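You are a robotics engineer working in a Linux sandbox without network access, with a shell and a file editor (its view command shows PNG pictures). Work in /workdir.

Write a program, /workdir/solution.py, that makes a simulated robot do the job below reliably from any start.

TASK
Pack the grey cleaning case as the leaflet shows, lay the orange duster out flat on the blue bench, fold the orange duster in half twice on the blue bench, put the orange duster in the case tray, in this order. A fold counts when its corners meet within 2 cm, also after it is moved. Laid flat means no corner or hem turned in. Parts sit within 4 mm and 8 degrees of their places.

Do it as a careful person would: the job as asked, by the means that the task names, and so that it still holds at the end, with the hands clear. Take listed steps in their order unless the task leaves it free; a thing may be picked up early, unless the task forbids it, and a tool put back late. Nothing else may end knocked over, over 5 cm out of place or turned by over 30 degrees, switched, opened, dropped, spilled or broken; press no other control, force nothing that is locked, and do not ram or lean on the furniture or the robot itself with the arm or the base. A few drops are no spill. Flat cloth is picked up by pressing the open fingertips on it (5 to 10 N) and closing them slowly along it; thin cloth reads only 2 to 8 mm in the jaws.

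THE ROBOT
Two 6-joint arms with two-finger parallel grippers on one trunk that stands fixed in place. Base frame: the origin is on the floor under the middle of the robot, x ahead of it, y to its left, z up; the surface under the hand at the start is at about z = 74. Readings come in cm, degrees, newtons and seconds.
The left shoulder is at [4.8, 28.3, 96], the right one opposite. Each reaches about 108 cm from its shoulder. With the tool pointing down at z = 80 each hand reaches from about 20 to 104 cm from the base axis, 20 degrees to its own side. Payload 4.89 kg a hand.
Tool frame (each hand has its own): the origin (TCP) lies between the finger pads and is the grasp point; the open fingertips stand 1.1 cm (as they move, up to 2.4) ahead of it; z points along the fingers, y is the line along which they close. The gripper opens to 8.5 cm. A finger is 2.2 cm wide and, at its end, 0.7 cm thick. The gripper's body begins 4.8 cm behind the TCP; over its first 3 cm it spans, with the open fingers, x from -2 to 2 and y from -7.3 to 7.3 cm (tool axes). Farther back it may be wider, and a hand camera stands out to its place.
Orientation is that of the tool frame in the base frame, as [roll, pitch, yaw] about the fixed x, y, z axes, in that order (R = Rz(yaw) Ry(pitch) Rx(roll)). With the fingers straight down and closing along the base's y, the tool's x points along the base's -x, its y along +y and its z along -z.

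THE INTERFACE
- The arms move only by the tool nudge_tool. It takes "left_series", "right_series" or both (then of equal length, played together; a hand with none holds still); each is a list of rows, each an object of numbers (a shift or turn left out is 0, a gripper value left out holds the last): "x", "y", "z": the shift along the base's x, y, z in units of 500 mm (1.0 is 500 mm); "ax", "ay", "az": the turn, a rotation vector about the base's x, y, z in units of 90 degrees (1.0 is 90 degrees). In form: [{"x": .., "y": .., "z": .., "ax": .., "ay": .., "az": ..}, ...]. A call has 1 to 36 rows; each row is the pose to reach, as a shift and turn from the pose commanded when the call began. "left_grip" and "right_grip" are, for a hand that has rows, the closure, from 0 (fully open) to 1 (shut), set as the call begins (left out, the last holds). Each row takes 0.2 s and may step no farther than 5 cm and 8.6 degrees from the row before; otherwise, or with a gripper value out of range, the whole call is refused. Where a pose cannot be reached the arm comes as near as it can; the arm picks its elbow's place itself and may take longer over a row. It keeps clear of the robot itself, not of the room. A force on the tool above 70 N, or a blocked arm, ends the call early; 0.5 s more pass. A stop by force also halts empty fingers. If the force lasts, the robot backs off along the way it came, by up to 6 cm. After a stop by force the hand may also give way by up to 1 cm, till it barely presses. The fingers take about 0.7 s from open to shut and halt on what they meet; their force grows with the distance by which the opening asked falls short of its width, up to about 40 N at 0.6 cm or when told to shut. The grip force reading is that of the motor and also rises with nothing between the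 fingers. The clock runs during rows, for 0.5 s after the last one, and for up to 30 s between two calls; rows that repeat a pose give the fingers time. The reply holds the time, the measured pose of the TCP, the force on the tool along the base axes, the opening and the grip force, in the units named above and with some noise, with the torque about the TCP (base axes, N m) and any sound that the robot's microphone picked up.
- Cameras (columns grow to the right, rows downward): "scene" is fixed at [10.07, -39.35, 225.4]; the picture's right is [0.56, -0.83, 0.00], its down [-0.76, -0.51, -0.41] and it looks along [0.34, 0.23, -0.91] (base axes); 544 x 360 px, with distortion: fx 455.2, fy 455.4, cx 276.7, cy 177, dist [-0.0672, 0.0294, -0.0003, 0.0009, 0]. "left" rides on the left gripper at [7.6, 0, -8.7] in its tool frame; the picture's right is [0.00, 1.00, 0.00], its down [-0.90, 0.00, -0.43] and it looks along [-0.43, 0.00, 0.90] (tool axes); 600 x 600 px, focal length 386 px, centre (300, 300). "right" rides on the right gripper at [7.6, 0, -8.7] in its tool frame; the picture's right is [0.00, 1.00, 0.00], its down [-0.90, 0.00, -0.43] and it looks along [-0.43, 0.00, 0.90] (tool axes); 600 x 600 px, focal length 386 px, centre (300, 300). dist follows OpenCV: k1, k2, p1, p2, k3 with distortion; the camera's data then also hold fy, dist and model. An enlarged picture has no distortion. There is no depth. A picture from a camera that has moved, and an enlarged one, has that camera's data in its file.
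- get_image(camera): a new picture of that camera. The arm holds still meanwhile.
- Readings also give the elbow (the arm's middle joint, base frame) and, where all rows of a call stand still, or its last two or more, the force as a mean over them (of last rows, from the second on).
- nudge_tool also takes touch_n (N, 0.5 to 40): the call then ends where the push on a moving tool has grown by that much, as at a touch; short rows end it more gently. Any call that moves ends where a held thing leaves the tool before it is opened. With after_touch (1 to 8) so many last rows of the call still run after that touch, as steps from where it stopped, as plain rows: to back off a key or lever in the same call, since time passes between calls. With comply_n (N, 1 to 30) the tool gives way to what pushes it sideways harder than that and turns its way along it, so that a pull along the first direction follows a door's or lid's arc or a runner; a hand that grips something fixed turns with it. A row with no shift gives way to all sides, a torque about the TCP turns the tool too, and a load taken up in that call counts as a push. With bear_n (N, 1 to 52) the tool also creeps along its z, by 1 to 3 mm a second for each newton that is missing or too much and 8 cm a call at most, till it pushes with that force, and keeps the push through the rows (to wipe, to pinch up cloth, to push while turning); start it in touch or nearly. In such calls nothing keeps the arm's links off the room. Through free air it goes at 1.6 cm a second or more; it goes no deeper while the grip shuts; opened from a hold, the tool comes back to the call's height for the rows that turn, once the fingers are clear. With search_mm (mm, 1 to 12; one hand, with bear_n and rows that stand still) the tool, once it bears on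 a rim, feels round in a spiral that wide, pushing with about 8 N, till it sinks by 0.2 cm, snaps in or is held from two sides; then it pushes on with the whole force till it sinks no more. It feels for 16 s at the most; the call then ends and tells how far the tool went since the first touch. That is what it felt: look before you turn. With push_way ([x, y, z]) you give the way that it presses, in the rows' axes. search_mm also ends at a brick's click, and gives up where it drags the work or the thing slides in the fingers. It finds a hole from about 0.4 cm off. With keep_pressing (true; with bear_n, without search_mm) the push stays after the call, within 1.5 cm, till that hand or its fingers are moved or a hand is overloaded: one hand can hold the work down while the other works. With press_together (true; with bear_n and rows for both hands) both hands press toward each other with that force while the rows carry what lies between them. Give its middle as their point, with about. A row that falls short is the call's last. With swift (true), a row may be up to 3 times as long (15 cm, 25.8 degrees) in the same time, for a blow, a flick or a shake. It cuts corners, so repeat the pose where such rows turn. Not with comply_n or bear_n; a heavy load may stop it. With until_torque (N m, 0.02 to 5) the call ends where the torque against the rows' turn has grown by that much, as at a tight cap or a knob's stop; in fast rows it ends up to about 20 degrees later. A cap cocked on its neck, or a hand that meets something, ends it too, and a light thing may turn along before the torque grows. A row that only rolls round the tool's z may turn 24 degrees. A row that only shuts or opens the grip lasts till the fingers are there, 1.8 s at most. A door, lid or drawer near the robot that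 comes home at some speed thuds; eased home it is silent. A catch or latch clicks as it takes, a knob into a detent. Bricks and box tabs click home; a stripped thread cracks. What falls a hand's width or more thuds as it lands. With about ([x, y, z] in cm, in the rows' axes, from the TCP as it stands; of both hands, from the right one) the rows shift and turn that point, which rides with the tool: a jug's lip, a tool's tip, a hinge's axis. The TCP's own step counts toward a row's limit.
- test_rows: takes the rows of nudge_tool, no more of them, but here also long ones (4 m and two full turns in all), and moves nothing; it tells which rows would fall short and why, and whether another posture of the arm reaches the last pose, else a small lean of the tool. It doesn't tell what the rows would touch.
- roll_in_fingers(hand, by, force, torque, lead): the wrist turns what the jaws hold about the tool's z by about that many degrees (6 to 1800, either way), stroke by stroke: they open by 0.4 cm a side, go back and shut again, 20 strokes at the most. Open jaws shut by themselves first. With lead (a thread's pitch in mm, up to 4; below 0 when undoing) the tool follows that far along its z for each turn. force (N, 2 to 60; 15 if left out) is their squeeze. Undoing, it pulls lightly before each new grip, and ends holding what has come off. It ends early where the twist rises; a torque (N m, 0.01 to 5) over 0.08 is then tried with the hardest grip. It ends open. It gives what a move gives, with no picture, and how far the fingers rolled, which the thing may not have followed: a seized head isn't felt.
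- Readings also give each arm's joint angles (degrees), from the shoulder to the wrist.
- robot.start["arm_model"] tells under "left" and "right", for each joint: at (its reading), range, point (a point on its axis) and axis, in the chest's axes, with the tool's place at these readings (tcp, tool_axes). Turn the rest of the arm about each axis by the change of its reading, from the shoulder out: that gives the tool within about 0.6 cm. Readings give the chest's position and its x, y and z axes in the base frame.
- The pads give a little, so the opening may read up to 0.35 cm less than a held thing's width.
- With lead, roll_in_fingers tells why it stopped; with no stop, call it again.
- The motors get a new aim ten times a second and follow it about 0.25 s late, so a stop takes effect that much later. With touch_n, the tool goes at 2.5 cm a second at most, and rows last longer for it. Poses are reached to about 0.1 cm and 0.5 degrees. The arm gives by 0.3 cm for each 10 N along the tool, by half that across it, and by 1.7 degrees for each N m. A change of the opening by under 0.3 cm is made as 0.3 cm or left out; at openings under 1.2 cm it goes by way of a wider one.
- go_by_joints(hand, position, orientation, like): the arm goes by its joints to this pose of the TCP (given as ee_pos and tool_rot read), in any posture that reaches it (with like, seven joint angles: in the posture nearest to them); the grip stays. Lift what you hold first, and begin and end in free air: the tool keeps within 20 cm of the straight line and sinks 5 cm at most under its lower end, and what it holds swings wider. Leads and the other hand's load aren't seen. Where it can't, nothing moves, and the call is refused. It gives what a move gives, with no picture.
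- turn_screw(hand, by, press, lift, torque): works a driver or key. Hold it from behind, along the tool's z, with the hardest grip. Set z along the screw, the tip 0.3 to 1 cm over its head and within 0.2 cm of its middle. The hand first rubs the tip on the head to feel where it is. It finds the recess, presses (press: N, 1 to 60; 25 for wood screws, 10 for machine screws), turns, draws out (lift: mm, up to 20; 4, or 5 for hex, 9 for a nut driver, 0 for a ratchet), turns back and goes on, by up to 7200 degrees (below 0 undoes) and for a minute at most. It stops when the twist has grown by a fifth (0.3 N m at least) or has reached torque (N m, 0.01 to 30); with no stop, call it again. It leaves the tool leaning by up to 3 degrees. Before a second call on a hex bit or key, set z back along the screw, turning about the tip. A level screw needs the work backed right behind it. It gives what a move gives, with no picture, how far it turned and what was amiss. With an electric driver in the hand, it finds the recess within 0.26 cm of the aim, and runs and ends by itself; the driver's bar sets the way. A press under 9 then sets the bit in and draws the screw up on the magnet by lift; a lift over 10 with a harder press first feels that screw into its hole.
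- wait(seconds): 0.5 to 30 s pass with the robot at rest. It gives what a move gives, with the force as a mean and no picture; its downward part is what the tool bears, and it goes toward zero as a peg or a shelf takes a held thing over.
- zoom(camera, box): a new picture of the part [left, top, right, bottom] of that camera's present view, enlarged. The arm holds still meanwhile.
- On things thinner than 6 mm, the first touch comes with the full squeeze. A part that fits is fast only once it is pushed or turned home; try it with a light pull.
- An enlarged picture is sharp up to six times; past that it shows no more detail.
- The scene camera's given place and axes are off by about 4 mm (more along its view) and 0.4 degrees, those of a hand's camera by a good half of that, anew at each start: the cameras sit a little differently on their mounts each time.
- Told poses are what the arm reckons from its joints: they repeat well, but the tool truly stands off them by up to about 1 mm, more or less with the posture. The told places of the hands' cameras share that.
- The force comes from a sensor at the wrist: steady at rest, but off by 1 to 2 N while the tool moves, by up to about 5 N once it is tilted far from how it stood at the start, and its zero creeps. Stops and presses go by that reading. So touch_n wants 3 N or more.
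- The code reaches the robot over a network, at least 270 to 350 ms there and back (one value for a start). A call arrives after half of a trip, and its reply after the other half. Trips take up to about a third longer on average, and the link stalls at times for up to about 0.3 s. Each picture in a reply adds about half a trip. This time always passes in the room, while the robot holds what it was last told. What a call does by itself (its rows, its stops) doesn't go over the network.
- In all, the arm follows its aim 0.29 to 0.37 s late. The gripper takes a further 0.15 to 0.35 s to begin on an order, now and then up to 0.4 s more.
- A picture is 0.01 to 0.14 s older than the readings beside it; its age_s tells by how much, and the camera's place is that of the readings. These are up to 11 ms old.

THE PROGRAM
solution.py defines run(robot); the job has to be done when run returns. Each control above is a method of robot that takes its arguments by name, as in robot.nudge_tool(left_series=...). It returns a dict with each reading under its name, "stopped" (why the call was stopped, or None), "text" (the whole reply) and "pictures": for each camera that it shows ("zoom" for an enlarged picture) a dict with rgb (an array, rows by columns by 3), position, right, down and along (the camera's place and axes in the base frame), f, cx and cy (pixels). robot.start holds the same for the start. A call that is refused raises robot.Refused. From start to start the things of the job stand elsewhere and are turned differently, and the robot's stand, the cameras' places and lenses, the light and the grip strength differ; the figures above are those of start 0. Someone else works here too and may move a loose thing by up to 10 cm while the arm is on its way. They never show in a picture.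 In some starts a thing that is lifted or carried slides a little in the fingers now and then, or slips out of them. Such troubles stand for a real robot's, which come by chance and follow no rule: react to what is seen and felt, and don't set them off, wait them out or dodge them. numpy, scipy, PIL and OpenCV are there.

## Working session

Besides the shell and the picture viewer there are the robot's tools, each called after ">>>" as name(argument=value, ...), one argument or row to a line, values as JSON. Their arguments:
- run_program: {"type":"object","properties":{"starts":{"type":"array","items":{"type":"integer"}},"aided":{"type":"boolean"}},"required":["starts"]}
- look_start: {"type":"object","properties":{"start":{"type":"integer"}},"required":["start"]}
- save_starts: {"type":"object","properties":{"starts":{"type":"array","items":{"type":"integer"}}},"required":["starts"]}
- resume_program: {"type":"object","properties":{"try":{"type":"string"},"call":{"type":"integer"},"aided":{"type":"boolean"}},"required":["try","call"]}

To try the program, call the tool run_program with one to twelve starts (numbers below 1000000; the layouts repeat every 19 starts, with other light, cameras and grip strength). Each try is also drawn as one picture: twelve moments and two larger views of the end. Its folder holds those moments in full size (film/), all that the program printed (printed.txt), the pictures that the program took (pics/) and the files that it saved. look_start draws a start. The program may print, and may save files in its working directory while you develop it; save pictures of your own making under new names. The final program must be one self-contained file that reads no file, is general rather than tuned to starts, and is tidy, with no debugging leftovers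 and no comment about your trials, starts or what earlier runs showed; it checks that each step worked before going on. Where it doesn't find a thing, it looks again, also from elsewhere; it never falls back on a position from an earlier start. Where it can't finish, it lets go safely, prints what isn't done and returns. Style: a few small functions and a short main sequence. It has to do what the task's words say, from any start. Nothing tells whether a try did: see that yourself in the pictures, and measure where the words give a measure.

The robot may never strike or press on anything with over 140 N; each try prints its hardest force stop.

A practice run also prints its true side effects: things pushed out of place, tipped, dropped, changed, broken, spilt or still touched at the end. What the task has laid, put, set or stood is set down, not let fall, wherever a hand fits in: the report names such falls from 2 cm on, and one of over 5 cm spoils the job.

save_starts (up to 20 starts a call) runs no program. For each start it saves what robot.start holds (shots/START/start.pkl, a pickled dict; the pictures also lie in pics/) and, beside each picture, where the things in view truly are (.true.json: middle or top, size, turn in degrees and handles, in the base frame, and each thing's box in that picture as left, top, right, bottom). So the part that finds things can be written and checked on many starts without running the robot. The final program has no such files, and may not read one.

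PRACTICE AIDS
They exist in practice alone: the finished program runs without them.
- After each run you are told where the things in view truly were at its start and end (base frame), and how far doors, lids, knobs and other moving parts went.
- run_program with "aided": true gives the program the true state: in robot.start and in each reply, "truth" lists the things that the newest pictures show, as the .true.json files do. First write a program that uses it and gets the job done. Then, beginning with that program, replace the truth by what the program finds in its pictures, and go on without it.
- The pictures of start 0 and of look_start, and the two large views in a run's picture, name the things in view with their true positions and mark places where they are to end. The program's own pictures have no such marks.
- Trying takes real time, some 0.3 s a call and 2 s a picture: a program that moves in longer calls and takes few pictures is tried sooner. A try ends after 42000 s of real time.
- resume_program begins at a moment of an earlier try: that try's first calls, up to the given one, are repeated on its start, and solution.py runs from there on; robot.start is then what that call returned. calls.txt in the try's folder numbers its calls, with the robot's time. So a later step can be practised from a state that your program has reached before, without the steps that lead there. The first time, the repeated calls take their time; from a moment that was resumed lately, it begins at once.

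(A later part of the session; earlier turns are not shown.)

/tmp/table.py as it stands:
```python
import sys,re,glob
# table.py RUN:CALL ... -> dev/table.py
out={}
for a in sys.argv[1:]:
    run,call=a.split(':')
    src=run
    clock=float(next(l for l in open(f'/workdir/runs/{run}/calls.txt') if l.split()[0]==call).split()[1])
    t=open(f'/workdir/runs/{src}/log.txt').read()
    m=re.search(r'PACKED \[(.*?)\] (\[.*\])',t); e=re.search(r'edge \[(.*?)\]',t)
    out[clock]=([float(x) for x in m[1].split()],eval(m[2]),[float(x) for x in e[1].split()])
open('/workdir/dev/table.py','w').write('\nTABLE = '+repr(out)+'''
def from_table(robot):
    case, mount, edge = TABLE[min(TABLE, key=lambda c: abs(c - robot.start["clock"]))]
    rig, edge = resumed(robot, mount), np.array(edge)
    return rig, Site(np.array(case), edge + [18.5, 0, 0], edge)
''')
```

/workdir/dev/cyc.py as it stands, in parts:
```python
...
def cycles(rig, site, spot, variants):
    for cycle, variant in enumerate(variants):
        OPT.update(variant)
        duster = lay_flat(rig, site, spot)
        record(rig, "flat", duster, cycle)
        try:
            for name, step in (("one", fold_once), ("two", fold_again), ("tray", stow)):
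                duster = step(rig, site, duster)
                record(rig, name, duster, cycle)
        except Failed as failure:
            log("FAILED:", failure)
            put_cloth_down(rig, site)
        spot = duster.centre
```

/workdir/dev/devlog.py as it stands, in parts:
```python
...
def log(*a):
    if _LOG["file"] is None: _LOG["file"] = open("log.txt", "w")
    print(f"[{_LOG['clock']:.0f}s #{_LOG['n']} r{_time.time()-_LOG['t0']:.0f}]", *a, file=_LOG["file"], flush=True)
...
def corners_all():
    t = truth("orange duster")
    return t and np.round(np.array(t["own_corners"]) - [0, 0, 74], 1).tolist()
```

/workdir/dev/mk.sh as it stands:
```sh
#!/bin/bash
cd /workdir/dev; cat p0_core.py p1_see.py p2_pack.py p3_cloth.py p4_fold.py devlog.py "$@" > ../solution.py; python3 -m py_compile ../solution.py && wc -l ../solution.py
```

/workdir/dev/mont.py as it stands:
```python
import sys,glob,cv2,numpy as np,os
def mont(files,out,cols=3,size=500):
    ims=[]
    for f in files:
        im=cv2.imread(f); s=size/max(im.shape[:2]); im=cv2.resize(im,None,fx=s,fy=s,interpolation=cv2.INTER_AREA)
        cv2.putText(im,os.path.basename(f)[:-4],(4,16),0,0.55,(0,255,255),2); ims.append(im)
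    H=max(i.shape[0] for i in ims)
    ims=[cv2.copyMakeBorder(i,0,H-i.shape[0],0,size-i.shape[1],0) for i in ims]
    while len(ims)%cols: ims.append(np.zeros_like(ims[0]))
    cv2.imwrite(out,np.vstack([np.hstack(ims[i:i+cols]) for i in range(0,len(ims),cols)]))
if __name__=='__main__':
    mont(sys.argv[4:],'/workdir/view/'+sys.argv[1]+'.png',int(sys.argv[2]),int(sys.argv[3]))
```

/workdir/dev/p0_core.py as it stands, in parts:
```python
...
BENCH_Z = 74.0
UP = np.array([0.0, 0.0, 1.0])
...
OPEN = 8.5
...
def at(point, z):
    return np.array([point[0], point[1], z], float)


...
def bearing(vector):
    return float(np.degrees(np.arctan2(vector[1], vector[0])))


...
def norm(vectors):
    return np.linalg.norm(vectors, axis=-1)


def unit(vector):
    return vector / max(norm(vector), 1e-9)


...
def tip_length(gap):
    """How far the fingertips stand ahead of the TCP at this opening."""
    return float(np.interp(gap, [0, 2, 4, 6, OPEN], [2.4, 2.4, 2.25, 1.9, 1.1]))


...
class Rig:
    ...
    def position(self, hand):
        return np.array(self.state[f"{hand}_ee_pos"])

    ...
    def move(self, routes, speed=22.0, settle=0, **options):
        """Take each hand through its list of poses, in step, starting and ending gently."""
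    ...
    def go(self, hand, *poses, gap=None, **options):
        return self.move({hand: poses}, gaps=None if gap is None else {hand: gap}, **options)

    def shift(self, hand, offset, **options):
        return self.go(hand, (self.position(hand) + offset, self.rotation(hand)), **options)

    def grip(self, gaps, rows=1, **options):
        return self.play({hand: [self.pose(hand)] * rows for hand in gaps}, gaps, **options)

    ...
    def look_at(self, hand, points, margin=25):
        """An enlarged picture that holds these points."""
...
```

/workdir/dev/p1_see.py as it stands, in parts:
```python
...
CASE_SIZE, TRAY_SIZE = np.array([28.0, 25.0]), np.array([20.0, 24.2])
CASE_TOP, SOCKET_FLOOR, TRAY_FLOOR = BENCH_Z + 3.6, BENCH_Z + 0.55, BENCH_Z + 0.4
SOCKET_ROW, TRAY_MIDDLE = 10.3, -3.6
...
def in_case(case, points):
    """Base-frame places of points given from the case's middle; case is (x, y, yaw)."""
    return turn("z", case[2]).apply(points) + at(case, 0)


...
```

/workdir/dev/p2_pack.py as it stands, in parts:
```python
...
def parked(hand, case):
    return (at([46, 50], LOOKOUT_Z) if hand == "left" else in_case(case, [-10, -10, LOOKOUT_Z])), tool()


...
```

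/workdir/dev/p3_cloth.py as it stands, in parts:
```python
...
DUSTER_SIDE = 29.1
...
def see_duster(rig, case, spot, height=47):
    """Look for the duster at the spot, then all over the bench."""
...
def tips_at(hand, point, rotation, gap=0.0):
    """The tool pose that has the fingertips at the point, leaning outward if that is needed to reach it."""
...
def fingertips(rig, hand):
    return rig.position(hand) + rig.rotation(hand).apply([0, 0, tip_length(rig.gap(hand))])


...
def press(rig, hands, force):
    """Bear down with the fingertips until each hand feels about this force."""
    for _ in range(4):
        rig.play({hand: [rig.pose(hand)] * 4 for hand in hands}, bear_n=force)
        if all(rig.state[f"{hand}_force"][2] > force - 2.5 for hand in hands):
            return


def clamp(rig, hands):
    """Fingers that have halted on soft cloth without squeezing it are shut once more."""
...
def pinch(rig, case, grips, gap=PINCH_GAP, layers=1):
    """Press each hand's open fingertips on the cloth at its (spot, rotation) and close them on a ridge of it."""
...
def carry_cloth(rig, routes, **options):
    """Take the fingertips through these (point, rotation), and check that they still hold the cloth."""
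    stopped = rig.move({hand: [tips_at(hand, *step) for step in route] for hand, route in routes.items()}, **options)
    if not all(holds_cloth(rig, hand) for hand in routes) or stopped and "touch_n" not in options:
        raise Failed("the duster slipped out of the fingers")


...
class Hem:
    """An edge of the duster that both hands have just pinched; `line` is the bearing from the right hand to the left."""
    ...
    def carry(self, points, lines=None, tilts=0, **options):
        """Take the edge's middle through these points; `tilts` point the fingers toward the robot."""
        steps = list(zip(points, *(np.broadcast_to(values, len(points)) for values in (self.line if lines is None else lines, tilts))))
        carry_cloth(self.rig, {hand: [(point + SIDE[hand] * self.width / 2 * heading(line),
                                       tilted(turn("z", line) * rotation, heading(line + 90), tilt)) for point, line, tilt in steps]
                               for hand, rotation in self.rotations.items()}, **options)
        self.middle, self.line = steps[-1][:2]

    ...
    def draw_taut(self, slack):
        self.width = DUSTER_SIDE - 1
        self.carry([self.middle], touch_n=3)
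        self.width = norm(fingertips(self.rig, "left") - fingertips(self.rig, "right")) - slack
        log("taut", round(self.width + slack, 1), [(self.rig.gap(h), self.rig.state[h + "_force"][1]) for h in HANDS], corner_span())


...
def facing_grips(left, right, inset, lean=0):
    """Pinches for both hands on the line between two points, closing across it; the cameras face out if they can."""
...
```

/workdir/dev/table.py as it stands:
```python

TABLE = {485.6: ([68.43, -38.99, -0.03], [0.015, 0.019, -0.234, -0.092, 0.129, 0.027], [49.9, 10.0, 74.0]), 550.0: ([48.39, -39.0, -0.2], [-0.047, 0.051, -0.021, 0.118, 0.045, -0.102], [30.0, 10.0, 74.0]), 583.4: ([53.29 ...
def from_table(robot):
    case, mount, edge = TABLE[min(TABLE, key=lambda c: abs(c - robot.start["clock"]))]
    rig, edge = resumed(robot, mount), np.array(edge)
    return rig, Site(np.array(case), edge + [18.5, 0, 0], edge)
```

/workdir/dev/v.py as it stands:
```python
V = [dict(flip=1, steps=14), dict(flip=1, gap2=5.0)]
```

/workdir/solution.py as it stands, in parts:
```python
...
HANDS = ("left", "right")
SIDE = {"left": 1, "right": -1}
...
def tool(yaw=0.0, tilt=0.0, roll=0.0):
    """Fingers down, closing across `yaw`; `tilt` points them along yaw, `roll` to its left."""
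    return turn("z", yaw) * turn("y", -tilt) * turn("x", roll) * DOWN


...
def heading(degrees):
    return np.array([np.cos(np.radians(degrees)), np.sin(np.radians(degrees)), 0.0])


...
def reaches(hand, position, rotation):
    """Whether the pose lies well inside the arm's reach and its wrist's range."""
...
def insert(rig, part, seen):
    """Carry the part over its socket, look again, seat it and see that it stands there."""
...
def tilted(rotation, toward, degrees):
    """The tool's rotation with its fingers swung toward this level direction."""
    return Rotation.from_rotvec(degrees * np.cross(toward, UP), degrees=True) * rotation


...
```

View /workdir/view/a.png

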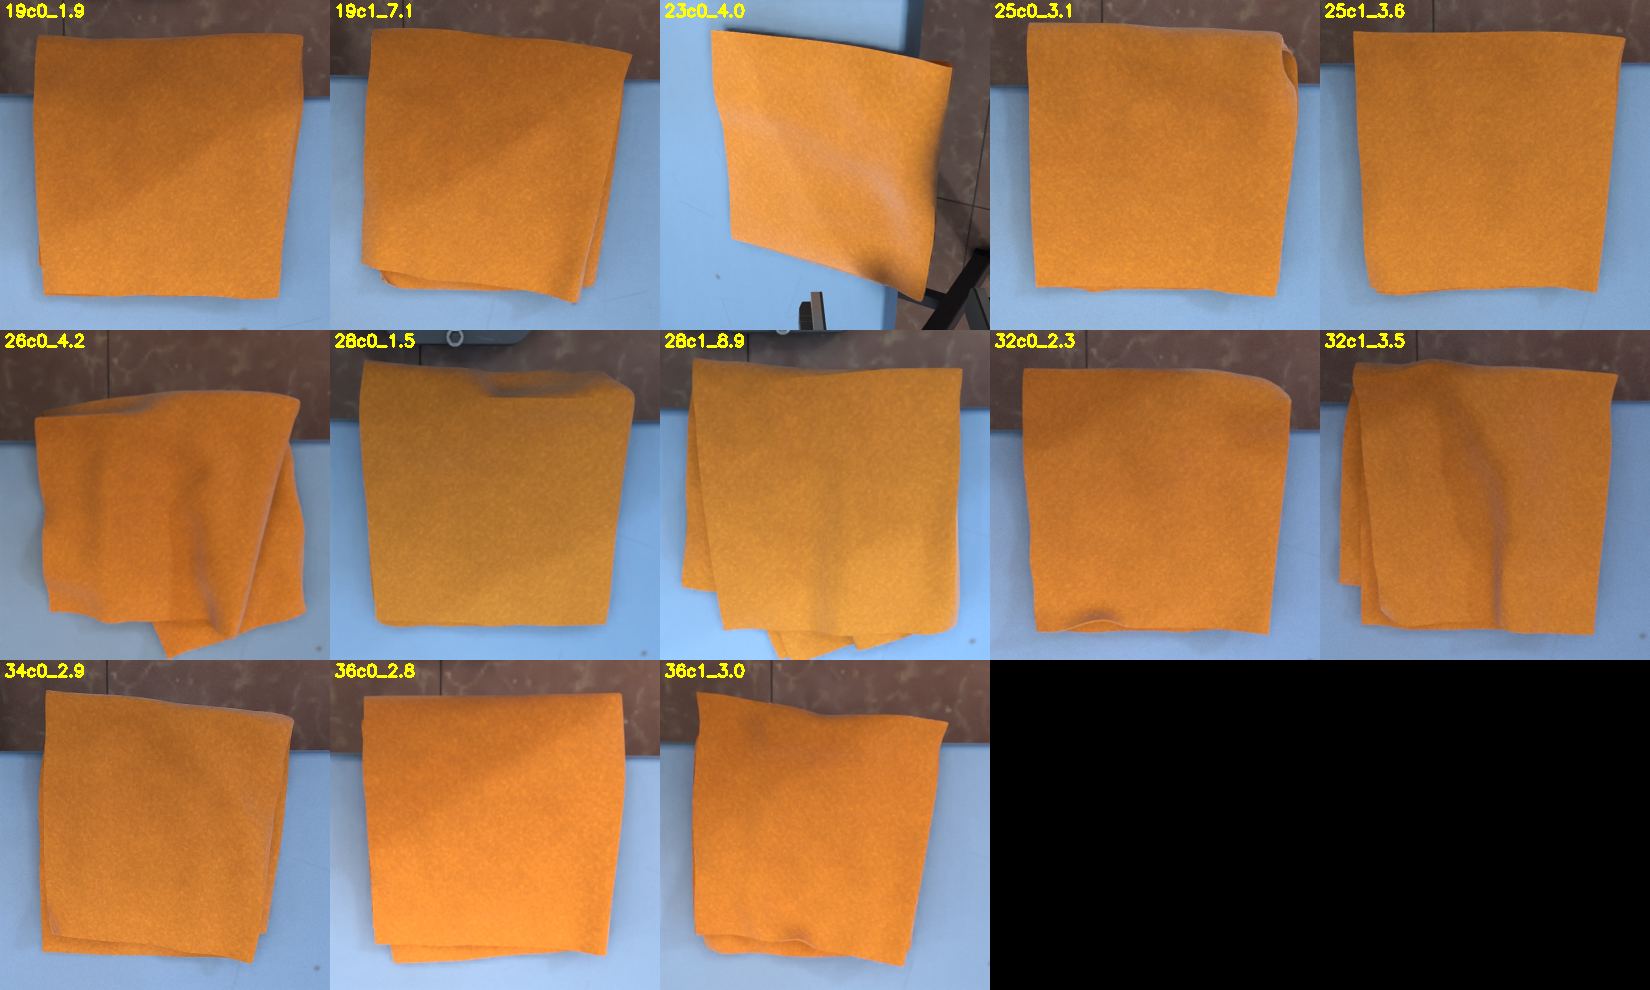

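```bash
cd /workdir/dev; cp p4_fold.py old_p4_c8.txt; cat > /tmp/rch.py <<'EOF'
import sys; sys.path.insert(0,'/workdir')
from solution import *
for edge,cy in ((30,-39),(35,-29),(35,-44),(40,-34),(45,-29),(45,-44),(50,-34),(50,-39)):
    y0=cy+40; out=[]
    for half in (12.7,5.5):
        for dx,z in ((-3,9),(10,1),(14,1)):
            r=[]
            for hand in HANDS:
                yaw=-90*SIDE[hand]; ok=[]
                for t in range(0,61,5):
                    rot=tilted(tool(yaw),heading(180),t); p=np.array([edge+dx,y0+half*SIDE[hand],74+z])
                    if reaches(hand,p-rot.apply([0,0,2.4]),rot): ok.append(t)
                r.append((min(ok),max(ok)) if ok else None)
            out.append(r)
    print(edge,y0,out)
EOF
python3 /tmp/rch.py
```

```text
30 1 [[(0, 60), (0, 60)], [(0, 60), (0, 60)], [(0, 60), (0, 60)], [(0, 60), (0, 60)], [(0, 60), (0, 60)], [(0, 60), (0, 60)]]
35 11 [[(0, 60), (0, 60)], [(0, 60), (0, 60)], [(0, 60), (0, 60)], [(0, 60), (0, 60)], [(0, 60), (0, 60)], [(0, 60), (0, 60)]]
35 -4 [[(0, 60), (0, 60)], [(0, 60), (0, 60)], [(0, 60), (0, 60)], [(0, 60), (0, 60)], [(0, 60), (0, 60)], [(0, 60), (0, 60)]]
40 6 [[(0, 60), (0, 60)], [(0, 60), (0, 60)], [(0, 60), (0, 60)], [(0, 60), (0, 60)], [(0, 60), (0, 60)], [(0, 60), (0, 60)]]
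45 11 [[(0, 60), (0, 60)], [(0, 60), (0, 60)], [(0, 60), (0, 55)], [(0, 60), (0, 60)], [(0, 60), (0, 55)], [(0, 60), (0, 45)]]
45 -4 [[(0, 60), (0, 60)], [(0, 60), (0, 60)], [(0, 60), (0, 60)], [(0, 60), (0, 60)], [(0, 60), (0, 60)], [(0, 55), (0, 60)]]
50 6 [[(0, 60), (0, 60)], [(0, 60), (0, 60)], [(0, 60), (0, 50)], [(0, 60), (0, 60)], [(0, 60), (0, 50)], [(0, 55), (0, 40)]]
50 1 [[(0, 60), (0, 60)], [(0, 60), (0, 60)], [(0, 55), (0, 55)], [(0, 60), (0, 60)], [(0, 60), (0, 55)], [(0, 50), (0, 50)]]
```

```bash
cd /workdir/dev; cat > p4_fold.py <<'EOF'


# ---------------------------------------------------------------- folding

OPT = dict(steps=24, past=-0.5, lg=5, side=1.8, gap1=4.0, gap2=6.5, depth=2.4, ttilt=30, tend=16.8, th=1.2, sh=0.75, iron=1)


def side_middles(duster, toward):
    """The middles of the side that faces this way and of the opposite one."""
    middles = (duster.corners + np.roll(duster.corners, -1, axis=0)) / 2
    return np.roll(middles, -np.argmax(middles @ toward), axis=0)[::2]


def smooth_corners(rig, site, duster, pairs):
    """Stroke these (left, right) pairs of corners outward and press them flat."""
    for pair in pairs:
        ways = {hand: (at(corner, BENCH_Z), unit(duster.centre - corner)) for hand, corner in zip(HANDS, pair)}
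        for steps, speed in ((((3, 9), (4, 2)), 22), (((4, OPT["sh"] + 0.3), (2.5, OPT["sh"]), (0.9, OPT["sh"])), 6)):
            rig.move({hand: [tips_at(hand, corner + inset * inward + height * UP, tool()) for inset, height in steps]
                      for hand, (corner, inward) in ways.items()}, speed=speed, gaps=dict.fromkeys(HANDS, 0))
        press(rig, HANDS, 5)
        rig.move({hand: [(rig.position(hand) + 8 * UP, rig.rotation(hand))] for hand in HANDS})


def corner_pairs(duster):
    """The near and the far pair of the frame's corners, each from left to right."""
    left, right = (half[np.argsort(half[:, 0])] for half in np.split(duster.frame[np.argsort(-duster.frame[:, 1])], 2))
    return list(zip(left, right))


def fold(rig, site, duster, toward, layers):
    """Lift the duster by its middle line, the left hand's end this way, and lay its hanging halves back over the bench's edge."""
    gap, lean = ((OPT["gap1"], 0), (OPT["gap2"], 10))[layers - 1]
    pinch(rig, site.case, facing_grips(*side_middles(duster, toward), OPT["side"], lean), gap, layers)
    hem, edge, hang = Hem(rig), at([site.edge[0], site.case[1] + 40], BENCH_Z), (DUSTER_SIDE - gap) / 2
    hem.carry([at(hem.middle, BENCH_Z + 16)], speed=14)
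    if layers == 1:
        hem.draw_taut(0.4)
    hem.carry([edge + [-3, 0, 16], edge + [-3, 0, hang - 3]], 90, settle=2)
    log("hang", [rig.gap(h) for h in HANDS], corners_all())
    arc = [edge + (hang - 3) * np.array([np.cos(angle), 0, np.sin(angle)]) for angle in np.radians([80, 55, 35, 18])]
    hem.carry(arc + [edge + [hang + 1.5, 0, 1]], tilts=[10, 22, 33, 40, 40], speed=10, settle=1)
    rig.grip(dict.fromkeys(HANDS, 2.5), rows=2)
    return see_duster(rig, site.case, edge + [9, 0, 0], (38, 28)[layers - 1])


def fold_once(rig, site, duster):
    if OPT["iron"]:
        smooth_corners(rig, site, duster, corner_pairs(duster))
        duster = see_duster(rig, site.case, duster.centre)
        log("ironed", corners_all())
    return fold(rig, site, duster, heading(90), 1)


def fold_again(rig, site, duster):
    if OPT["iron"]:
        smooth_corners(rig, site, duster, corner_pairs(duster)[:1])
        duster = see_duster(rig, site.case, duster.centre, 38)
        log("ironed", corners_all())
    return fold(rig, site, duster, heading(0), 2)


def slide_to_edge(rig, site, duster):
    """Press on the folded duster and slide its open end out over the bench's edge."""
    far, near = side_middles(duster, heading(0))
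    spot, rotation = near + 6 * unit(far - near), tool(bearing(far - near))
    rig.move({"right": [tips_at("right", spot + height * UP, rotation, 7) for height in (8, 1.5)],
              "left": [parked("left", site.case)] * 2}, gaps={"right": 7}, settle=1)
    press(rig, ["right"], 4)
    rig.shift("right", [site.edge[0] - 3.2 - near[0], 0, 0], speed=4, bear_n=4)
    return see_duster(rig, site.case, duster.centre, 28)


def take_open_end(rig, site, duster):
    """Take the end that stands out over the bench's edge by its faces, lifting it with the lower finger."""
    far, near = side_middles(duster, heading(0))
    inward, tilt = unit(far - near), min(site.edge[0], 40.0)
    rotation = tilted(tool(bearing(inward) + 90), inward, tilt)
    closing = np.cos(np.radians(tilt)) * inward + np.sin(np.radians(tilt)) * UP
    depth = min(OPT["depth"], site.edge[0] - near[0] - 0.3)
    log("overhang", round(site.edge[0] - near[0], 1))

    def pose(forward, height, gap):
        lower_tip = at(near + (depth + forward) * inward, BENCH_Z + height)
        return lower_tip + gap / 2 * closing - rotation.apply([0, 0, tip_length(gap)]), rotation

    low = 1.3 - OPEN * closing[2]
    rig.move({"right": [pose(-1, 14, OPEN), pose(-5.5, 4, OPEN), pose(-5.5, low, OPEN), pose(-1.8, low, OPEN)],
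              "left": [parked("left", site.case)] * 4}, gaps={"right": OPEN}, settle=1)
    rig.go("right", pose(-0.5, -0.4, OPEN), speed=6)
    for gap in (6, 4, 2.2):
        rig.go("right", pose(-0.3, 0, gap), gap=gap, settle=1)
    rig.go("right", pose(0, 0.4, 0.5), gap=0, settle=3)
    log("clamped", rig.gap("right"), rig.state["right_gripper_force"])
    clamp(rig, ["right"])
    return inward


def stow(rig, site, duster):
    """Take the folded duster by its open end and lay it in the tray."""
    inward = take_open_end(rig, site, duster)
    way, upright = heading(site.case[2] + 90), tool(site.case[2])
    wall = in_case(site.case, [TRAY_MIDDLE, -TRAY_SIZE[1] / 2, TRAY_FLOOR])
    route = [(fingertips(rig, "right") + 16 * UP + 8 * inward, tool(bearing(inward) + 90)), (wall + 30 * way + 19 * UP, upright),
             (wall + 2 * way + 19 * UP, upright), (wall + 2 * way + 14 * UP, upright)]
    carry_cloth(rig, {"right": route}, speed=14, settle=2)
    log("hang", rig.gap("right"), corners_all())
    steps = ((6, 11.5, 0.4), (11, 8, 0.8), (15, 4, 1), (OPT["tend"], OPT["th"], 1))
    carry_cloth(rig, {"right": [(wall + along * way + height * UP, tilted(upright, -way, share * OPT["ttilt"])) for along, height, share in steps]}, speed=10, settle=1)
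    rig.grip({"right": 2.0}, rows=2)
    return see_duster(rig, site.case, in_case(site.case, [TRAY_MIDDLE, 0, TRAY_FLOOR]), 28)
EOF
sed -i 's/(("one", fold_once), ("two", fold_again), ("tray", stow))/(("one", fold_once), ("two", fold_again), ("slid", slide_to_edge), ("tray", stow))/' cyc.py
python3 /tmp/table.py 052_start19:226 052_start23:181 052_start25:237 052_start26:193 052_start28:223 052_start32:211 052_start34:196 052_start36:202
cat > x3.py <<'EOF'

def run(robot):
    rig, site = from_table(robot)
    try:
        cycles(rig, site, site.middle, V)
    except Failed as failure:
        print("not done:", failure)
EOF
echo 'V = [dict()]' > v.py; ./mk.sh cyc.py table.py x3.py v.py; cat table.py | head -2 | cut -c1-900
cat > /tmp/lg.sh <<'EOF'
#!/bin/bash
# lg.sh N : logs of the last N runs, brief
cd /workdir; for R in $(ls runs | tail -${1:-1}); do echo == $R; grep -v "\] duster" runs/$R/log.txt | sed -E 's/ r[0-9]+\]/]/; s/^\[[0-9]+s (#[0-9]+)\]/\1/; s/np.float64//g; s/\(\[[-0-9., ]+\], /(/g' | tr -d "',[" | cut -c1-${2:-140}; grep -h -A3 Traceback runs/$R/printed.txt | tail -3; done
EOF
chmod +x /tmp/lg.sh
```

```text
1583 ../solution.py

TABLE = {583.4: ([53.29, -44.16, -0.05], [-0.104, 0.07, -0.207, 0.056, 0.09, 0.334], [34.9, 10.0, 74.0]), 478.9: ([53.54, -28.1, -0.88], [-0.076, -0.144, 0.013, 0.111, 0.412, -0.185], [35.0, 18.90382722, 74.0]), 581.6: ([68.37, -34.01, 0.1], [-0.08, 0.004, -0.013, 0.525, 0.105, 0.002], [50.0, 12.98686591, 74.0]), 486.9: ([58.37, -33.18, -0.18], [0.006, -0.354, -0.763, 0.05, 0.311, -0.013], [39.8, 13.82466477, 74.0]), 550.0: ([48.39, -39.0, -0.2], [-0.047, 0.051, -0.021, 0.118, 0.045, -0.102], [30.0, 10.0, 74.0]), 528.4: ([58.27, -38.95, -0.07], [0.076, 0.004, -0.161, -0.132, 0.303, -0.129], [39.9, 10.0, 74.0]), 485.6: ([68.43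, -38.99, -0.03], [0.015, 0.019, -0.234, -0.092, 0.129, 0.027], [49.9, 10.0, 74.0]), 533.8: ([52.73, -33.67, -0.75], [0.292, -0.023, -0.374, 0.228, 0.215, 0.083], [35.0, 13.33271576, 74.0])}
```

>>> resume_program(
  try="052_start34",
  call=196,
  aided=true,
)

```text
start 34: the program ran to its end; ended at 662 s after 73 calls; force stops 0; side effects: none; picture: runs/055_start34/film.png
truly, at the start (base frame, cm): contact cleaner can middle [67.4, -4.0, 80.2], turned 37.0 degrees; swab tube middle [68.7, 8.8, 78.4], turned 114.0 degrees; polish jar middle [58.1, 38.5, 76.7], turned 47.0 degrees; dusting brush middle [56.8, 18.7, 74.8], turned -98.0 degrees; spirit bottle middle [69.2, 31.4, 78.1], turned -158.0 degrees; dial oil vial middle [67.0, 13.5, 77.9], turned -61.0 degrees; orange duster middle [81.1, 23.1, 75.9], its own corners [[77.1, 23.9, 74.1], [84.1, 16.5, 74.1], [77.0, 20.4, 79.8], [84.5, 35.8, 74.5]], 23% lying open; blue bench top [84.8, -8.5, 74.0], turned -90.0 degrees; case tray top [64.7, -39.0, 74.4], turned -90.0 degrees; grey cleaning case middle [68.3, -39.0, 75.8], turned -90.0 degrees
truly, at the end (base frame, cm): contact cleaner can middle [78.7, -29.3, 80.8], turned 36.0 degrees; swab tube middle [78.7, -34.0, 79.0], turned 113.0 degrees; polish jar middle [78.7, -38.2, 77.4], turned 46.0 degrees; dusting brush middle [78.7, -42.3, 80.7], turned -90.0 degrees; spirit bottle middle [78.7, -45.8, 78.7], turned -158.0 degrees; dial oil vial middle [78.7, -49.5, 78.5], turned -60.0 degrees; orange duster middle [64.9, -38.9, 75.4], its own corners [[57.6, -31.0, 75.5], [63.1, -38.8, 74.5], [62.6, -34.0, 74.5], [61.2, -32.0, 74.5]], 28% lying open; blue bench top [84.8, -8.5, 74.0], turned -90.0 degrees; case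 tray top [64.7, -39.0, 74.4], turned -90.0 degrees; grey cleaning case middle [68.3, -39.0, 75.8], turned -90.0 degrees
```

>>> resume_program(
  try="052_start28",
  call=223,
  aided=true,
)

```text
start 28: the program ran to its end; ended at 816 s after 107 calls; force stops 0; side effects: none; picture: runs/056_start28/film.png
truly, at the start (base frame, cm): contact cleaner can middle [37.2, 42.9, 80.2], turned -151.0 degrees; swab tube middle [47.3, 30.1, 78.4], turned 97.0 degrees; polish jar middle [48.7, -7.9, 76.7], turned -124.0 degrees; dusting brush middle [36.9, 19.3, 74.8], turned -76.0 degrees; spirit bottle middle [40.2, 3.6, 78.1], turned 159.0 degrees; dial oil vial middle [36.3, -4.8, 77.9], turned -75.0 degrees; orange duster middle [63.4, 23.4, 75.8], its own corners [[58.1, 24.2, 74.1], [58.5, 13.0, 74.3], [62.9, 25.0, 76.2], [71.5, 34.2, 74.2]], 26% lying open; blue bench top [64.8, -8.5, 74.0], turned -90.0 degrees; case tray top [44.7, -39.0, 74.4], turned -90.0 degrees; grey cleaning case middle [48.3, -39.0, 75.8], turned -90.0 degrees; leaflet middle [79.0, -42.1, 87.3], turned -78.0 degrees
truly, at the end (base frame, cm): contact cleaner can middle [58.6, -29.3, 80.8], turned -151.0 degrees; swab tube middle [58.7, -33.9, 79.0], turned 67.0 degrees; polish jar middle [58.7, -38.3, 77.4], turned -124.0 degrees; dusting brush middle [58.7, -42.4, 80.7], turned -90.0 degrees; spirit bottle middle [58.7, -45.9, 78.7], turned 159.0 degrees; dial oil vial middle [58.6, -49.5, 78.5], turned -76.0 degrees; orange duster middle [45.6, -42.7, 76.1], its own corners [[40.7, -40.3, 74.5], [41.8, -39.5, 74.5], [45.5, -43.0, 74.8], [39.6, -30.4, 74.5]], 27% lying open; blue bench top [64.8, -8.5, 74.0], turned -90.0 degrees; case tray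 top [44.7, -39.0, 74.4], turned -90.0 degrees; grey cleaning case middle [48.3, -39.0, 75.8], turned -90.0 degrees; leaflet middle [79.0, -42.1, 87.3], turned -78.0 degrees
```

```bash
/tmp/lg.sh 2
```

```text
== 055_start34
#4 REC 0 flat 0 0 54.1 24.1 0.1] 54.4 -5.1 0.9] 83.2 -5.8 0.1] 82.7 22.7 1.4]]
#17 ironed 55.0 24.9 0.1] 55.0 -4.4 0.8] 83.6 -5.5 0.1] 84.4 23.9 1.0]]
#21 pinched {left: (0.25 30.4 False) right: (0.25 30.5 False)}
#23 taut 25.9 (0.25 -2.1) (0.25 2.1)] 29.3
#24 hang 0.25 0.25] 46.4 15.9 -3.9] 46.5 -13.3 -3.7] 47.6 -14.1 -3.5] 49.0 15.2 -3.5]]
#31 REC 0 one 0.9 2 50.8 16.0 0.5] 50.8 -13.4 0.8] 51.0 -14.0 0.1] 50.5 15.5 0.1]]
#39 ironed 50.8 16.0 0.4] 50.8 -13.4 0.8] 51.0 -14.0 0.1] 50.5 15.5 0.1]]
#42 pinched {left: (0.4 30.5 False) right: (0.35 30.6 False)}
#44 hang 0.35 0.35] 45.7 -6.5 -3.6] 47.9 -5.4 -3.1] 47.0 -3.4 -6.0] 47.7 -5.8 -3.8]]
#51 REC 0 two 4.0 6 50.8 -6.5 0.8] 51.8 -6.1 0.1] 48.8 -3.4 0.0] 50.5 -6.0 0.1]]
#59 REC 0 slid 4.5 6 46.7 -6.6 -1.1] 48.3 -6.0 -1.8] 47.0 -3.5 -4.3] 47.7 -5.8 -2.5]]
#59 overhang 3.3
#64 STOP stopped in row 2 (right hand): the held thing left the tool
#65 clamped 0.47 15.4
#67 hang 0.35 57.6 -50.8 17.7] 63.8 -40.1 0.5] 62.8 -47.7 12.9] 63.2 -46.1 13.8]]
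#73 REC 0 tray 7.1 5 57.6 -31.0 1.5] 63.1 -38.8 0.5] 62.6 -34.0 0.5] 61.2 -32.0 0.5]]
== 056_start28
#4 worst 1.2 1.2 0.3 0.5] 2
#10 pinched {left: (0.2 35.8 True) right: (0.24 36.5 False)}
#12 taut 24.6 (0.2 -2.0) (0.24 2.4)] 27.1
#27 REC 0 flat 0 0 34.9 -3.6 0.1] 64.2 -2.9 0.1] 63.4 26.1 0.1] 34.5 25.5 1.2]]
#43 ironed 34.9 -3.6 0.1] 64.1 -2.9 0.1] 63.4 26.1 0.1] 34.3 25.6 1.0]]
#49 pinched {left: (0.2 36.7 True) right: (0.24 36.4 True)}
#51 taut 25.6 (0.2 -2.5) (0.24 2.6)] 28.8
#52 hang 0.2 0.24] 27.1 -13.3 -4.0] 27.2 -13.2 -3.7] 28.0 15.8 -3.5] 25.1 15.7 -3.2]]
#59 REC 0 one 1.3 2 30.9 -13.4 0.5] 30.9 -13.5 0.3] 31.0 15.7 0.1] 31.4 16.0 1.3]]
#68 ironed 30.9 -13.4 0.5] 30.9 -13.5 0.3] 31.0 15.7 0.1] 31.4 16.0 1.2]]
#73 pinched {left: (0.36 27.4 True) right: (0.48 25.3 False)}
#75 hang 0.36 0.48] 27.5 -6.5 -3.4] 27.7 -5.9 -3.7] 27.0 -6.2 -3.5] 24.9 -5.9 -3.4]]
#82 REC 0 two 1.9 6 31.5 -6.6 0.1] 31.1 -6.1 0.2] 31.1 -6.4 0.3] 31.0 -6.0 1.8]]
#91 REC 0 slid 2.3 6 28.7 -6.6 -2.6] 28.6 -6.1 -2.7] 28.1 -6.4 -2.3] 26.9 -6.4 -1.2]]
#91 overhang 2.5
#97 clamped 0.41 5.4
#101 hang 0.27 40.7 -40.3 0.6] 41.8 -39.5 0.5] 45.8 -42.9 0.9] 43.8 -44.9 15.7]]
#107 REC 0 tray 5.5 3 40.7 -40.3 0.5] 41.8 -39.5 0.5] 45.5 -43.0 0.8] 39.6 -30.4 0.5]]
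```

```bash
cd /workdir/dev; python3 - <<'EOF'
s=open('p4_fold.py').read()
a=s.index('def slide_to_edge'); 
s=s[:a]+'''def slide_to_edge(rig, site, duster):
    """Press on the folded duster, turn it round and slide its last crease out over the bench's edge."""
    far, near = side_middles(duster, heading(0))
    start, yaw = at((far + near) / 2, BENCH_Z), bearing(far - near) - 90
    rig.move({"right": [tips_at("right", start + height * UP, tool(yaw), 7) for height in (8, 1.5)],
              "left": [parked("left", site.case)] * 2}, gaps={"right": 7}, settle=1)
    press(rig, ["right"], 4)
    position = rig.position("right")
    rig.go("right", (position + [2.5, 0, 0], tool(yaw + 40)), (position + [2.5, 0, 0], tool(70)),
           (at([site.edge[0] + norm(far - near) / 2 - 3.2, position[1]], position[2]), tool(90)), speed=5, bear_n=4)
    return see_duster(rig, site.case, duster.centre, 28)


def take_crease(rig, site, duster):
    """Take the crease that stands out over the bench's edge by its faces, lifting it with the lower finger."""
    far, near = side_middles(duster, heading(0))
    inward, tilt = unit(far - near), min(site.edge[0], 40.0)
    rotation = tilted(tool(bearing(inward) + 90), inward, tilt)
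    closing = np.cos(np.radians(tilt)) * inward + np.sin(np.radians(tilt)) * UP
    depth = min(OPT["depth"], site.edge[0] - near[0] - 0.3)
    log("overhang", round(site.edge[0] - near[0], 1))

    def pose(forward, height, gap):
        lower_tip = at(near + (depth + forward) * inward, BENCH_Z + height)
        return lower_tip + gap / 2 * closing - rotation.apply([0, 0, tip_length(gap)]), rotation

    low = 1.3 - OPEN * closing[2]
    rig.move({"right": [pose(-1, 14, OPEN), pose(-5.5, 4, OPEN), pose(-5.5, low, OPEN), pose(-1.8, low, OPEN)],
              "left": [parked("left", site.case)] * 4}, gaps={"right": OPEN}, settle=1)
    rig.go("right", pose(-0.5, -0.4, OPEN), speed=6)
    for gap in (6, 4, 2.2):
        rig.go("right", pose(-0.3, 0, gap), gap=gap, settle=1)
    rig.go("right", pose(0, 0.4, 0.5), gap=0, settle=3)
    log("clamped", rig.gap("right"), rig.state["right_gripper_force"])
    clamp(rig, ["right"])
    return inward


def stow(rig, site, duster):
    """Take the folded duster by its last crease and draw it over the tray's right wall into the tray."""
    inward = take_crease(rig, site, duster)
    way, upright = heading(site.case[2] + 90), tool(site.case[2])
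    wall = in_case(site.case, [TRAY_MIDDLE, -TRAY_SIZE[1] / 2, TRAY_FLOOR])
    route = [(fingertips(rig, "right") + 15 * UP + 8 * inward, tool(bearing(inward) + 90)), (wall + 30 * way + 18 * UP, upright),
             (wall - 4 * way + 18 * UP, upright), (wall - 4 * way + 13 * UP, upright)]
    carry_cloth(rig, {"right": route}, speed=14, settle=2)
    log("hang", rig.gap("right"), corners_all())
    steps = ((1.5, 12.5, 0.4), (5, 10.5, 0.7), (7.5, 7, 1), (8.5, 3.5, 1), (10, OPT["th"], 1), (OPT["tend"], OPT["th"], 1))
    carry_cloth(rig, {"right": [(wall + along * way + height * UP, tilted(upright, -way, share * OPT["ttilt"])) for along, height, share in steps]}, speed=10, settle=1)
    rig.grip({"right": 2.0}, rows=2)
    return see_duster(rig, site.case, in_case(site.case, [TRAY_MIDDLE, 0, TRAY_FLOOR]), 28)
'''
s=s.replace('gap2=6.5, depth=2.4','gap2=4.2, depth=2.6, over=2.2')
s=s.replace('edge + [-3, 0, hang - 3]','edge + [-3, 0, hang - OPT["over"]]').replace('edge + (hang - 3) * np','edge + (hang - OPT["over"]) * np')
s=s.replace('''    if OPT["iron"]:
        smooth_corners(rig, site, duster, corner_pairs(duster)[:1])''','''    if OPT["iron"] > 1:
        smooth_corners(rig, site, duster, corner_pairs(duster)[:1])''')
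open('p4_fold.py','w').write(s)
EOF
./mk.sh cyc.py table.py x3.py v.py
```

```text
1585 ../solution.py
```

>>> resume_program(
  try="052_start34",
  call=196,
  aided=true,
)

```text
start 34: the program ran to its end; ended at 676 s after 72 calls; force stops 0; side effects: none; picture: runs/057_start34/film.png
truly, at the start (base frame, cm): contact cleaner can middle [67.4, -4.0, 80.2], turned 37.0 degrees; swab tube middle [68.7, 8.8, 78.4], turned 114.0 degrees; polish jar middle [58.1, 38.5, 76.7], turned 47.0 degrees; dusting brush middle [56.8, 18.7, 74.8], turned -98.0 degrees; spirit bottle middle [69.2, 31.4, 78.1], turned -158.0 degrees; dial oil vial middle [67.0, 13.5, 77.9], turned -61.0 degrees; orange duster middle [81.1, 23.1, 75.9], its own corners [[77.1, 23.9, 74.1], [84.1, 16.5, 74.1], [77.0, 20.4, 79.8], [84.5, 35.8, 74.5]], 23% lying open; blue bench top [84.8, -8.5, 74.0], turned -90.0 degrees; case tray top [64.7, -39.0, 74.4], turned -90.0 degrees; grey cleaning case middle [68.3, -39.0, 75.8], turned -90.0 degrees
truly, at the end (base frame, cm): contact cleaner can middle [78.7, -29.3, 80.8], turned 36.0 degrees; swab tube middle [78.7, -34.0, 79.0], turned 113.0 degrees; polish jar middle [78.7, -38.2, 77.4], turned 46.0 degrees; dusting brush middle [78.7, -42.3, 80.7], turned -90.0 degrees; spirit bottle middle [78.7, -45.8, 78.7], turned -158.0 degrees; dial oil vial middle [78.7, -49.5, 78.5], turned -60.0 degrees; orange duster middle [64.6, -38.8, 74.9], its own corners [[71.7, -45.3, 75.1], [71.6, -45.2, 74.5], [69.4, -47.7, 74.5], [72.3, -44.9, 74.5]], 28% lying open; blue bench top [84.8, -8.5, 74.0], turned -90.0 degrees; case tray top [64.7, -39.0, 74.4], turned -90.0 degrees; grey cleaning case middle [68.3,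 -39.0, 75.8], turned -90.0 degrees
```

```bash
/tmp/lg.sh 1
```

```text
== 057_start34
#4 REC 0 flat 0 0 54.1 24.1 0.1] 54.4 -5.1 0.9] 83.2 -5.8 0.1] 82.7 22.7 1.4]]
#17 ironed 55.0 24.9 0.1] 55.0 -4.4 0.8] 83.6 -5.5 0.1] 84.4 23.9 1.0]]
#21 pinched {left: (0.25 30.4 False) right: (0.25 30.5 False)}
#23 taut 25.9 (0.25 -2.1) (0.25 2.1)] 29.3
#24 hang 0.25 0.25] 46.4 15.9 -3.1] 46.4 -13.3 -2.9] 47.5 -14.1 -2.7] 49.1 15.2 -2.7]]
#31 REC 0 one 0.9 2 50.7 16.0 0.5] 50.8 -13.4 0.8] 51.0 -14.0 0.1] 50.5 15.6 0.1]]
#36 pinched {left: (0.2 23.0 True) right: (0.25 30.9 True)}
#41 pinched {left: (0.33 25.4 True) right: (0.35 30.5 False)}
#43 hang 0.33 0.35] 45.4 -6.7 -1.6] 48.1 -5.6 -1.5] 47.2 -3.4 -4.3] 48.0 -6.0 -1.9]]
#50 REC 0 two 4.1 6 51.9 -6.8 0.7] 52.4 -6.0 0.1] 49.6 -3.5 0.1] 51.7 -6.5 0.1]]
#58 REC 0 slid 4.3 6 61.2 8.3 0.6] 61.1 7.4 0.1] 63.8 4.9 0.1] 61.4 8.0 0.1]]
#58 overhang 2.6
#64 clamped 0.4 31.0
#66 hang 0.33 71.0 -56.0 1.9] 70.7 -53.3 1.5] 69.1 -52.7 0.1] 71.3 -54.1 2.1]]
#72 REC 0 tray 4.0 6 71.7 -45.3 1.1] 71.6 -45.2 0.5] 69.4 -47.7 0.5] 72.3 -44.9 0.5]]
```

```bash
cd /workdir/dev; python3 - <<'EOF'
import subprocess
s=open('/tmp/table.py').read()
s=s.replace("run,call=a.split(':')\n    src=run","run,call,*src=a.split(':')\n    src=src[0] if src else run")
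open('/tmp/table.py','w').write(s)
EOF
tail -45 ../runs/057_start34/calls.txt | head -8; head -3 ../runs/057_start34/calls.txt; wc -l ../runs/057_start34/calls.txt
```

```text
224 549.0 s nudge_tool
225 553.4 s nudge_tool
226 553.9 s get_image
227 554.5 s zoom
228 562.3 s nudge_tool
229 564.1 s nudge_tool
230 570.5 s nudge_tool
231 573.4 s nudge_tool
1 2.5 s nudge_tool
2 2.9 s get_image
3 7.4 s nudge_tool
268 ../runs/057_start34/calls.txt
```

```bash
cd /workdir/dev; python3 /tmp/table.py 057_start34:227:052_start34; cat > x11.py <<'EOF'

def peek(rig, note):
    for hand in ("right",):
        rig.look_at(hand, [fingertips(rig, hand) + [0, 0, 1.0]], 130)
    log(note, [(rig.gap(h), rig.state[h + "_gripper_force"], rig.state[h + "_force"][2], round(fingertips(rig, h)[2] - 74, 2)) for h in HANDS], corners_all())

def run(robot):
    rig, site = from_table(robot)
    duster = see_duster(rig, site.case, site.edge + [9, -9, 0], 38)
    grips = facing_grips(*side_middles(duster, heading(0)), 1.8, 10)
    log("grips", [np.round(g[0], 2) for g in grips.values()], np.round(duster.corners, 1).tolist())
    centre = np.mean([spot for spot, _ in grips.values()], axis=0)
    gap = GAP
    rig.move({hand: [tips_at(hand, spot + 16 * UP + 5 * unit(spot - centre), rotation, gap), *(tips_at(hand, spot + height * UP, rotation, gap) for height in (8, 1))]
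              for hand, (spot, rotation) in grips.items()}, gaps=dict.fromkeys(grips, gap), settle=1)
    press(rig, HANDS, 8); peek(rig, "pressed")
    for g in STEPS:
        rig.grip(dict.fromkeys(HANDS, g), rows=2, bear_n=8); peek(rig, f"gap {g}")
    clamp(rig, HANDS)
    hem = Hem(rig)
    for h in (3, 8, 16):
        hem.carry([at(hem.middle, BENCH_Z + h)], speed=10, settle=1); peek(rig, f"lift {h}")
GAP, STEPS = 6.5, (5.2, 4, 2.8, 1.6, 0)
EOF
./mk.sh cyc.py table.py x11.py
```

```text
1600 ../solution.py
```

>>> resume_program(
  try="057_start34",
  call=227,
  aided=true,
)

```text
start 34: the program ran to its end; ended at 598 s after 25 calls; force stops 0; side effects: ck cloth is still touched; picture: runs/058_start34/film.png
truly, at the start (base frame, cm): contact cleaner can middle [67.4, -4.0, 80.2], turned 37.0 degrees; swab tube middle [68.7, 8.8, 78.4], turned 114.0 degrees; polish jar middle [58.1, 38.5, 76.7], turned 47.0 degrees; dusting brush middle [56.8, 18.7, 74.8], turned -98.0 degrees; spirit bottle middle [69.2, 31.4, 78.1], turned -158.0 degrees; dial oil vial middle [67.0, 13.5, 77.9], turned -61.0 degrees; orange duster middle [81.1, 23.1, 75.9], its own corners [[77.1, 23.9, 74.1], [84.1, 16.5, 74.1], [77.0, 20.4, 79.8], [84.5, 35.8, 74.5]], 23% lying open; blue bench top [84.8, -8.5, 74.0], turned -90.0 degrees; case tray top [64.7, -39.0, 74.4], turned -90.0 degrees; grey cleaning case middle [68.3, -39.0, 75.8], turned -90.0 degrees
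truly, at the end (base frame, cm): contact cleaner can middle [78.7, -29.3, 80.8], turned 36.0 degrees; swab tube middle [78.7, -34.0, 79.0], turned 113.0 degrees; polish jar middle [78.7, -38.2, 77.4], turned 46.0 degrees; dusting brush middle [78.7, -42.3, 80.7], turned -90.0 degrees; spirit bottle middle [78.7, -45.8, 78.7], turned -158.0 degrees; dial oil vial middle [78.7, -49.5, 78.5], turned -60.0 degrees; orange duster middle [58.1, 0.8, 84.7], its own corners [[50.7, 2.0, 78.2], [51.7, -0.5, 78.4], [54.3, 0.0, 75.6], [51.7, -0.4, 77.9]], 8% lying open; blue bench top [84.8, -8.5, 74.0], turned -90.0 degrees; case tray top [64.7, -39.0, 74.4], turned -90.0 degrees; grey cleaning case middle [68.3, -39.0, 75.8], turned -90.0 degrees
```

```bash
/tmp/lg.sh 1 200; cd /workdir; R=$(ls runs | tail -1); python3 dev/mont.py a 5 330 $(ls runs/$R/pics/*zoom.png | tail -9)
```

```text
== 058_start34
#4 grips array(63.38  0.97 74.2 ]) array(52.91  0.99 74.2 ])] 51.0 15.8 74.2] 51.2 -13.8 74.2] 65.2 -13.7 74.2] 65.1 15.6 74.2]]
#7 pressed (6.6 2.9 8.7 (0.37)) (6.6 2.1 8.1 (0.41))] 50.7 16.0 0.5] 50.8 -13.4 0.8] 51.0 -14.0 0.1] 50.6 15.5 0.1]]
#9 gap 5.2 (4.95 2.0 7.5 (0.37)) (5.0 2.5 8.2 (0.43))] 51.0 15.3 0.5] 50.8 -12.5 0.8] 51.1 -13.2 0.1] 50.8 14.9 0.1]]
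#11 gap 4 (4.05 1.8 8.9 (0.37)) (4.05 1.6 8.5 (0.41))] 51.1 14.8 0.5] 50.8 -12.0 0.8] 51.0 -12.7 0.1] 50.9 14.4 0.1]]
#13 gap 2.8 (2.6 0.3 8.6 (0.4)) (2.6 2.7 7.9 (0.41))] 50.9 13.9 0.5] 50.9 -11.3 0.8] 51.1 -11.9 0.1] 50.7 13.5 0.1]]
#15 gap 1.6 (1.4 1.3 8.4 (0.39)) (1.45 2.1 8.0 (0.41))] 51.0 13.4 0.6] 50.8 -10.7 0.8] 51.0 -11.5 0.1] 51.0 13.3 0.1]]
#17 gap 0 (0.53 3.3 6.3 (0.39)) (0.4 10.7 8.3 (0.39))] 50.8 12.9 0.6] 50.8 -10.4 0.8] 51.1 -11.2 0.1] 50.8 12.7 0.1]]
#21 lift 3 (0.4 22.3 -1.1 (2.64)) (0.35 23.0 -0.5 (2.5))] 50.7 12.3 0.4] 51.3 -10.2 0.8] 52.0 -11.3 0.1] 50.6 12.2 0.1]]
#23 lift 8 (0.4 22.1 -0.3 (8.03)) (0.35 23.0 -0.7 (8.01))] 50.5 8.0 0.3] 51.2 -6.4 0.8] 51.8 -7.3 0.1] 50.5 7.8 0.1]]
#25 lift 16 (0.4 22.6 -0.6 (15.98)) (0.35 22.8 -0.3 (15.99))] 50.7 2.1 4.3] 51.7 -0.5 4.4] 54.3 0.3 1.6] 51.8 -0.2 3.9]]
```

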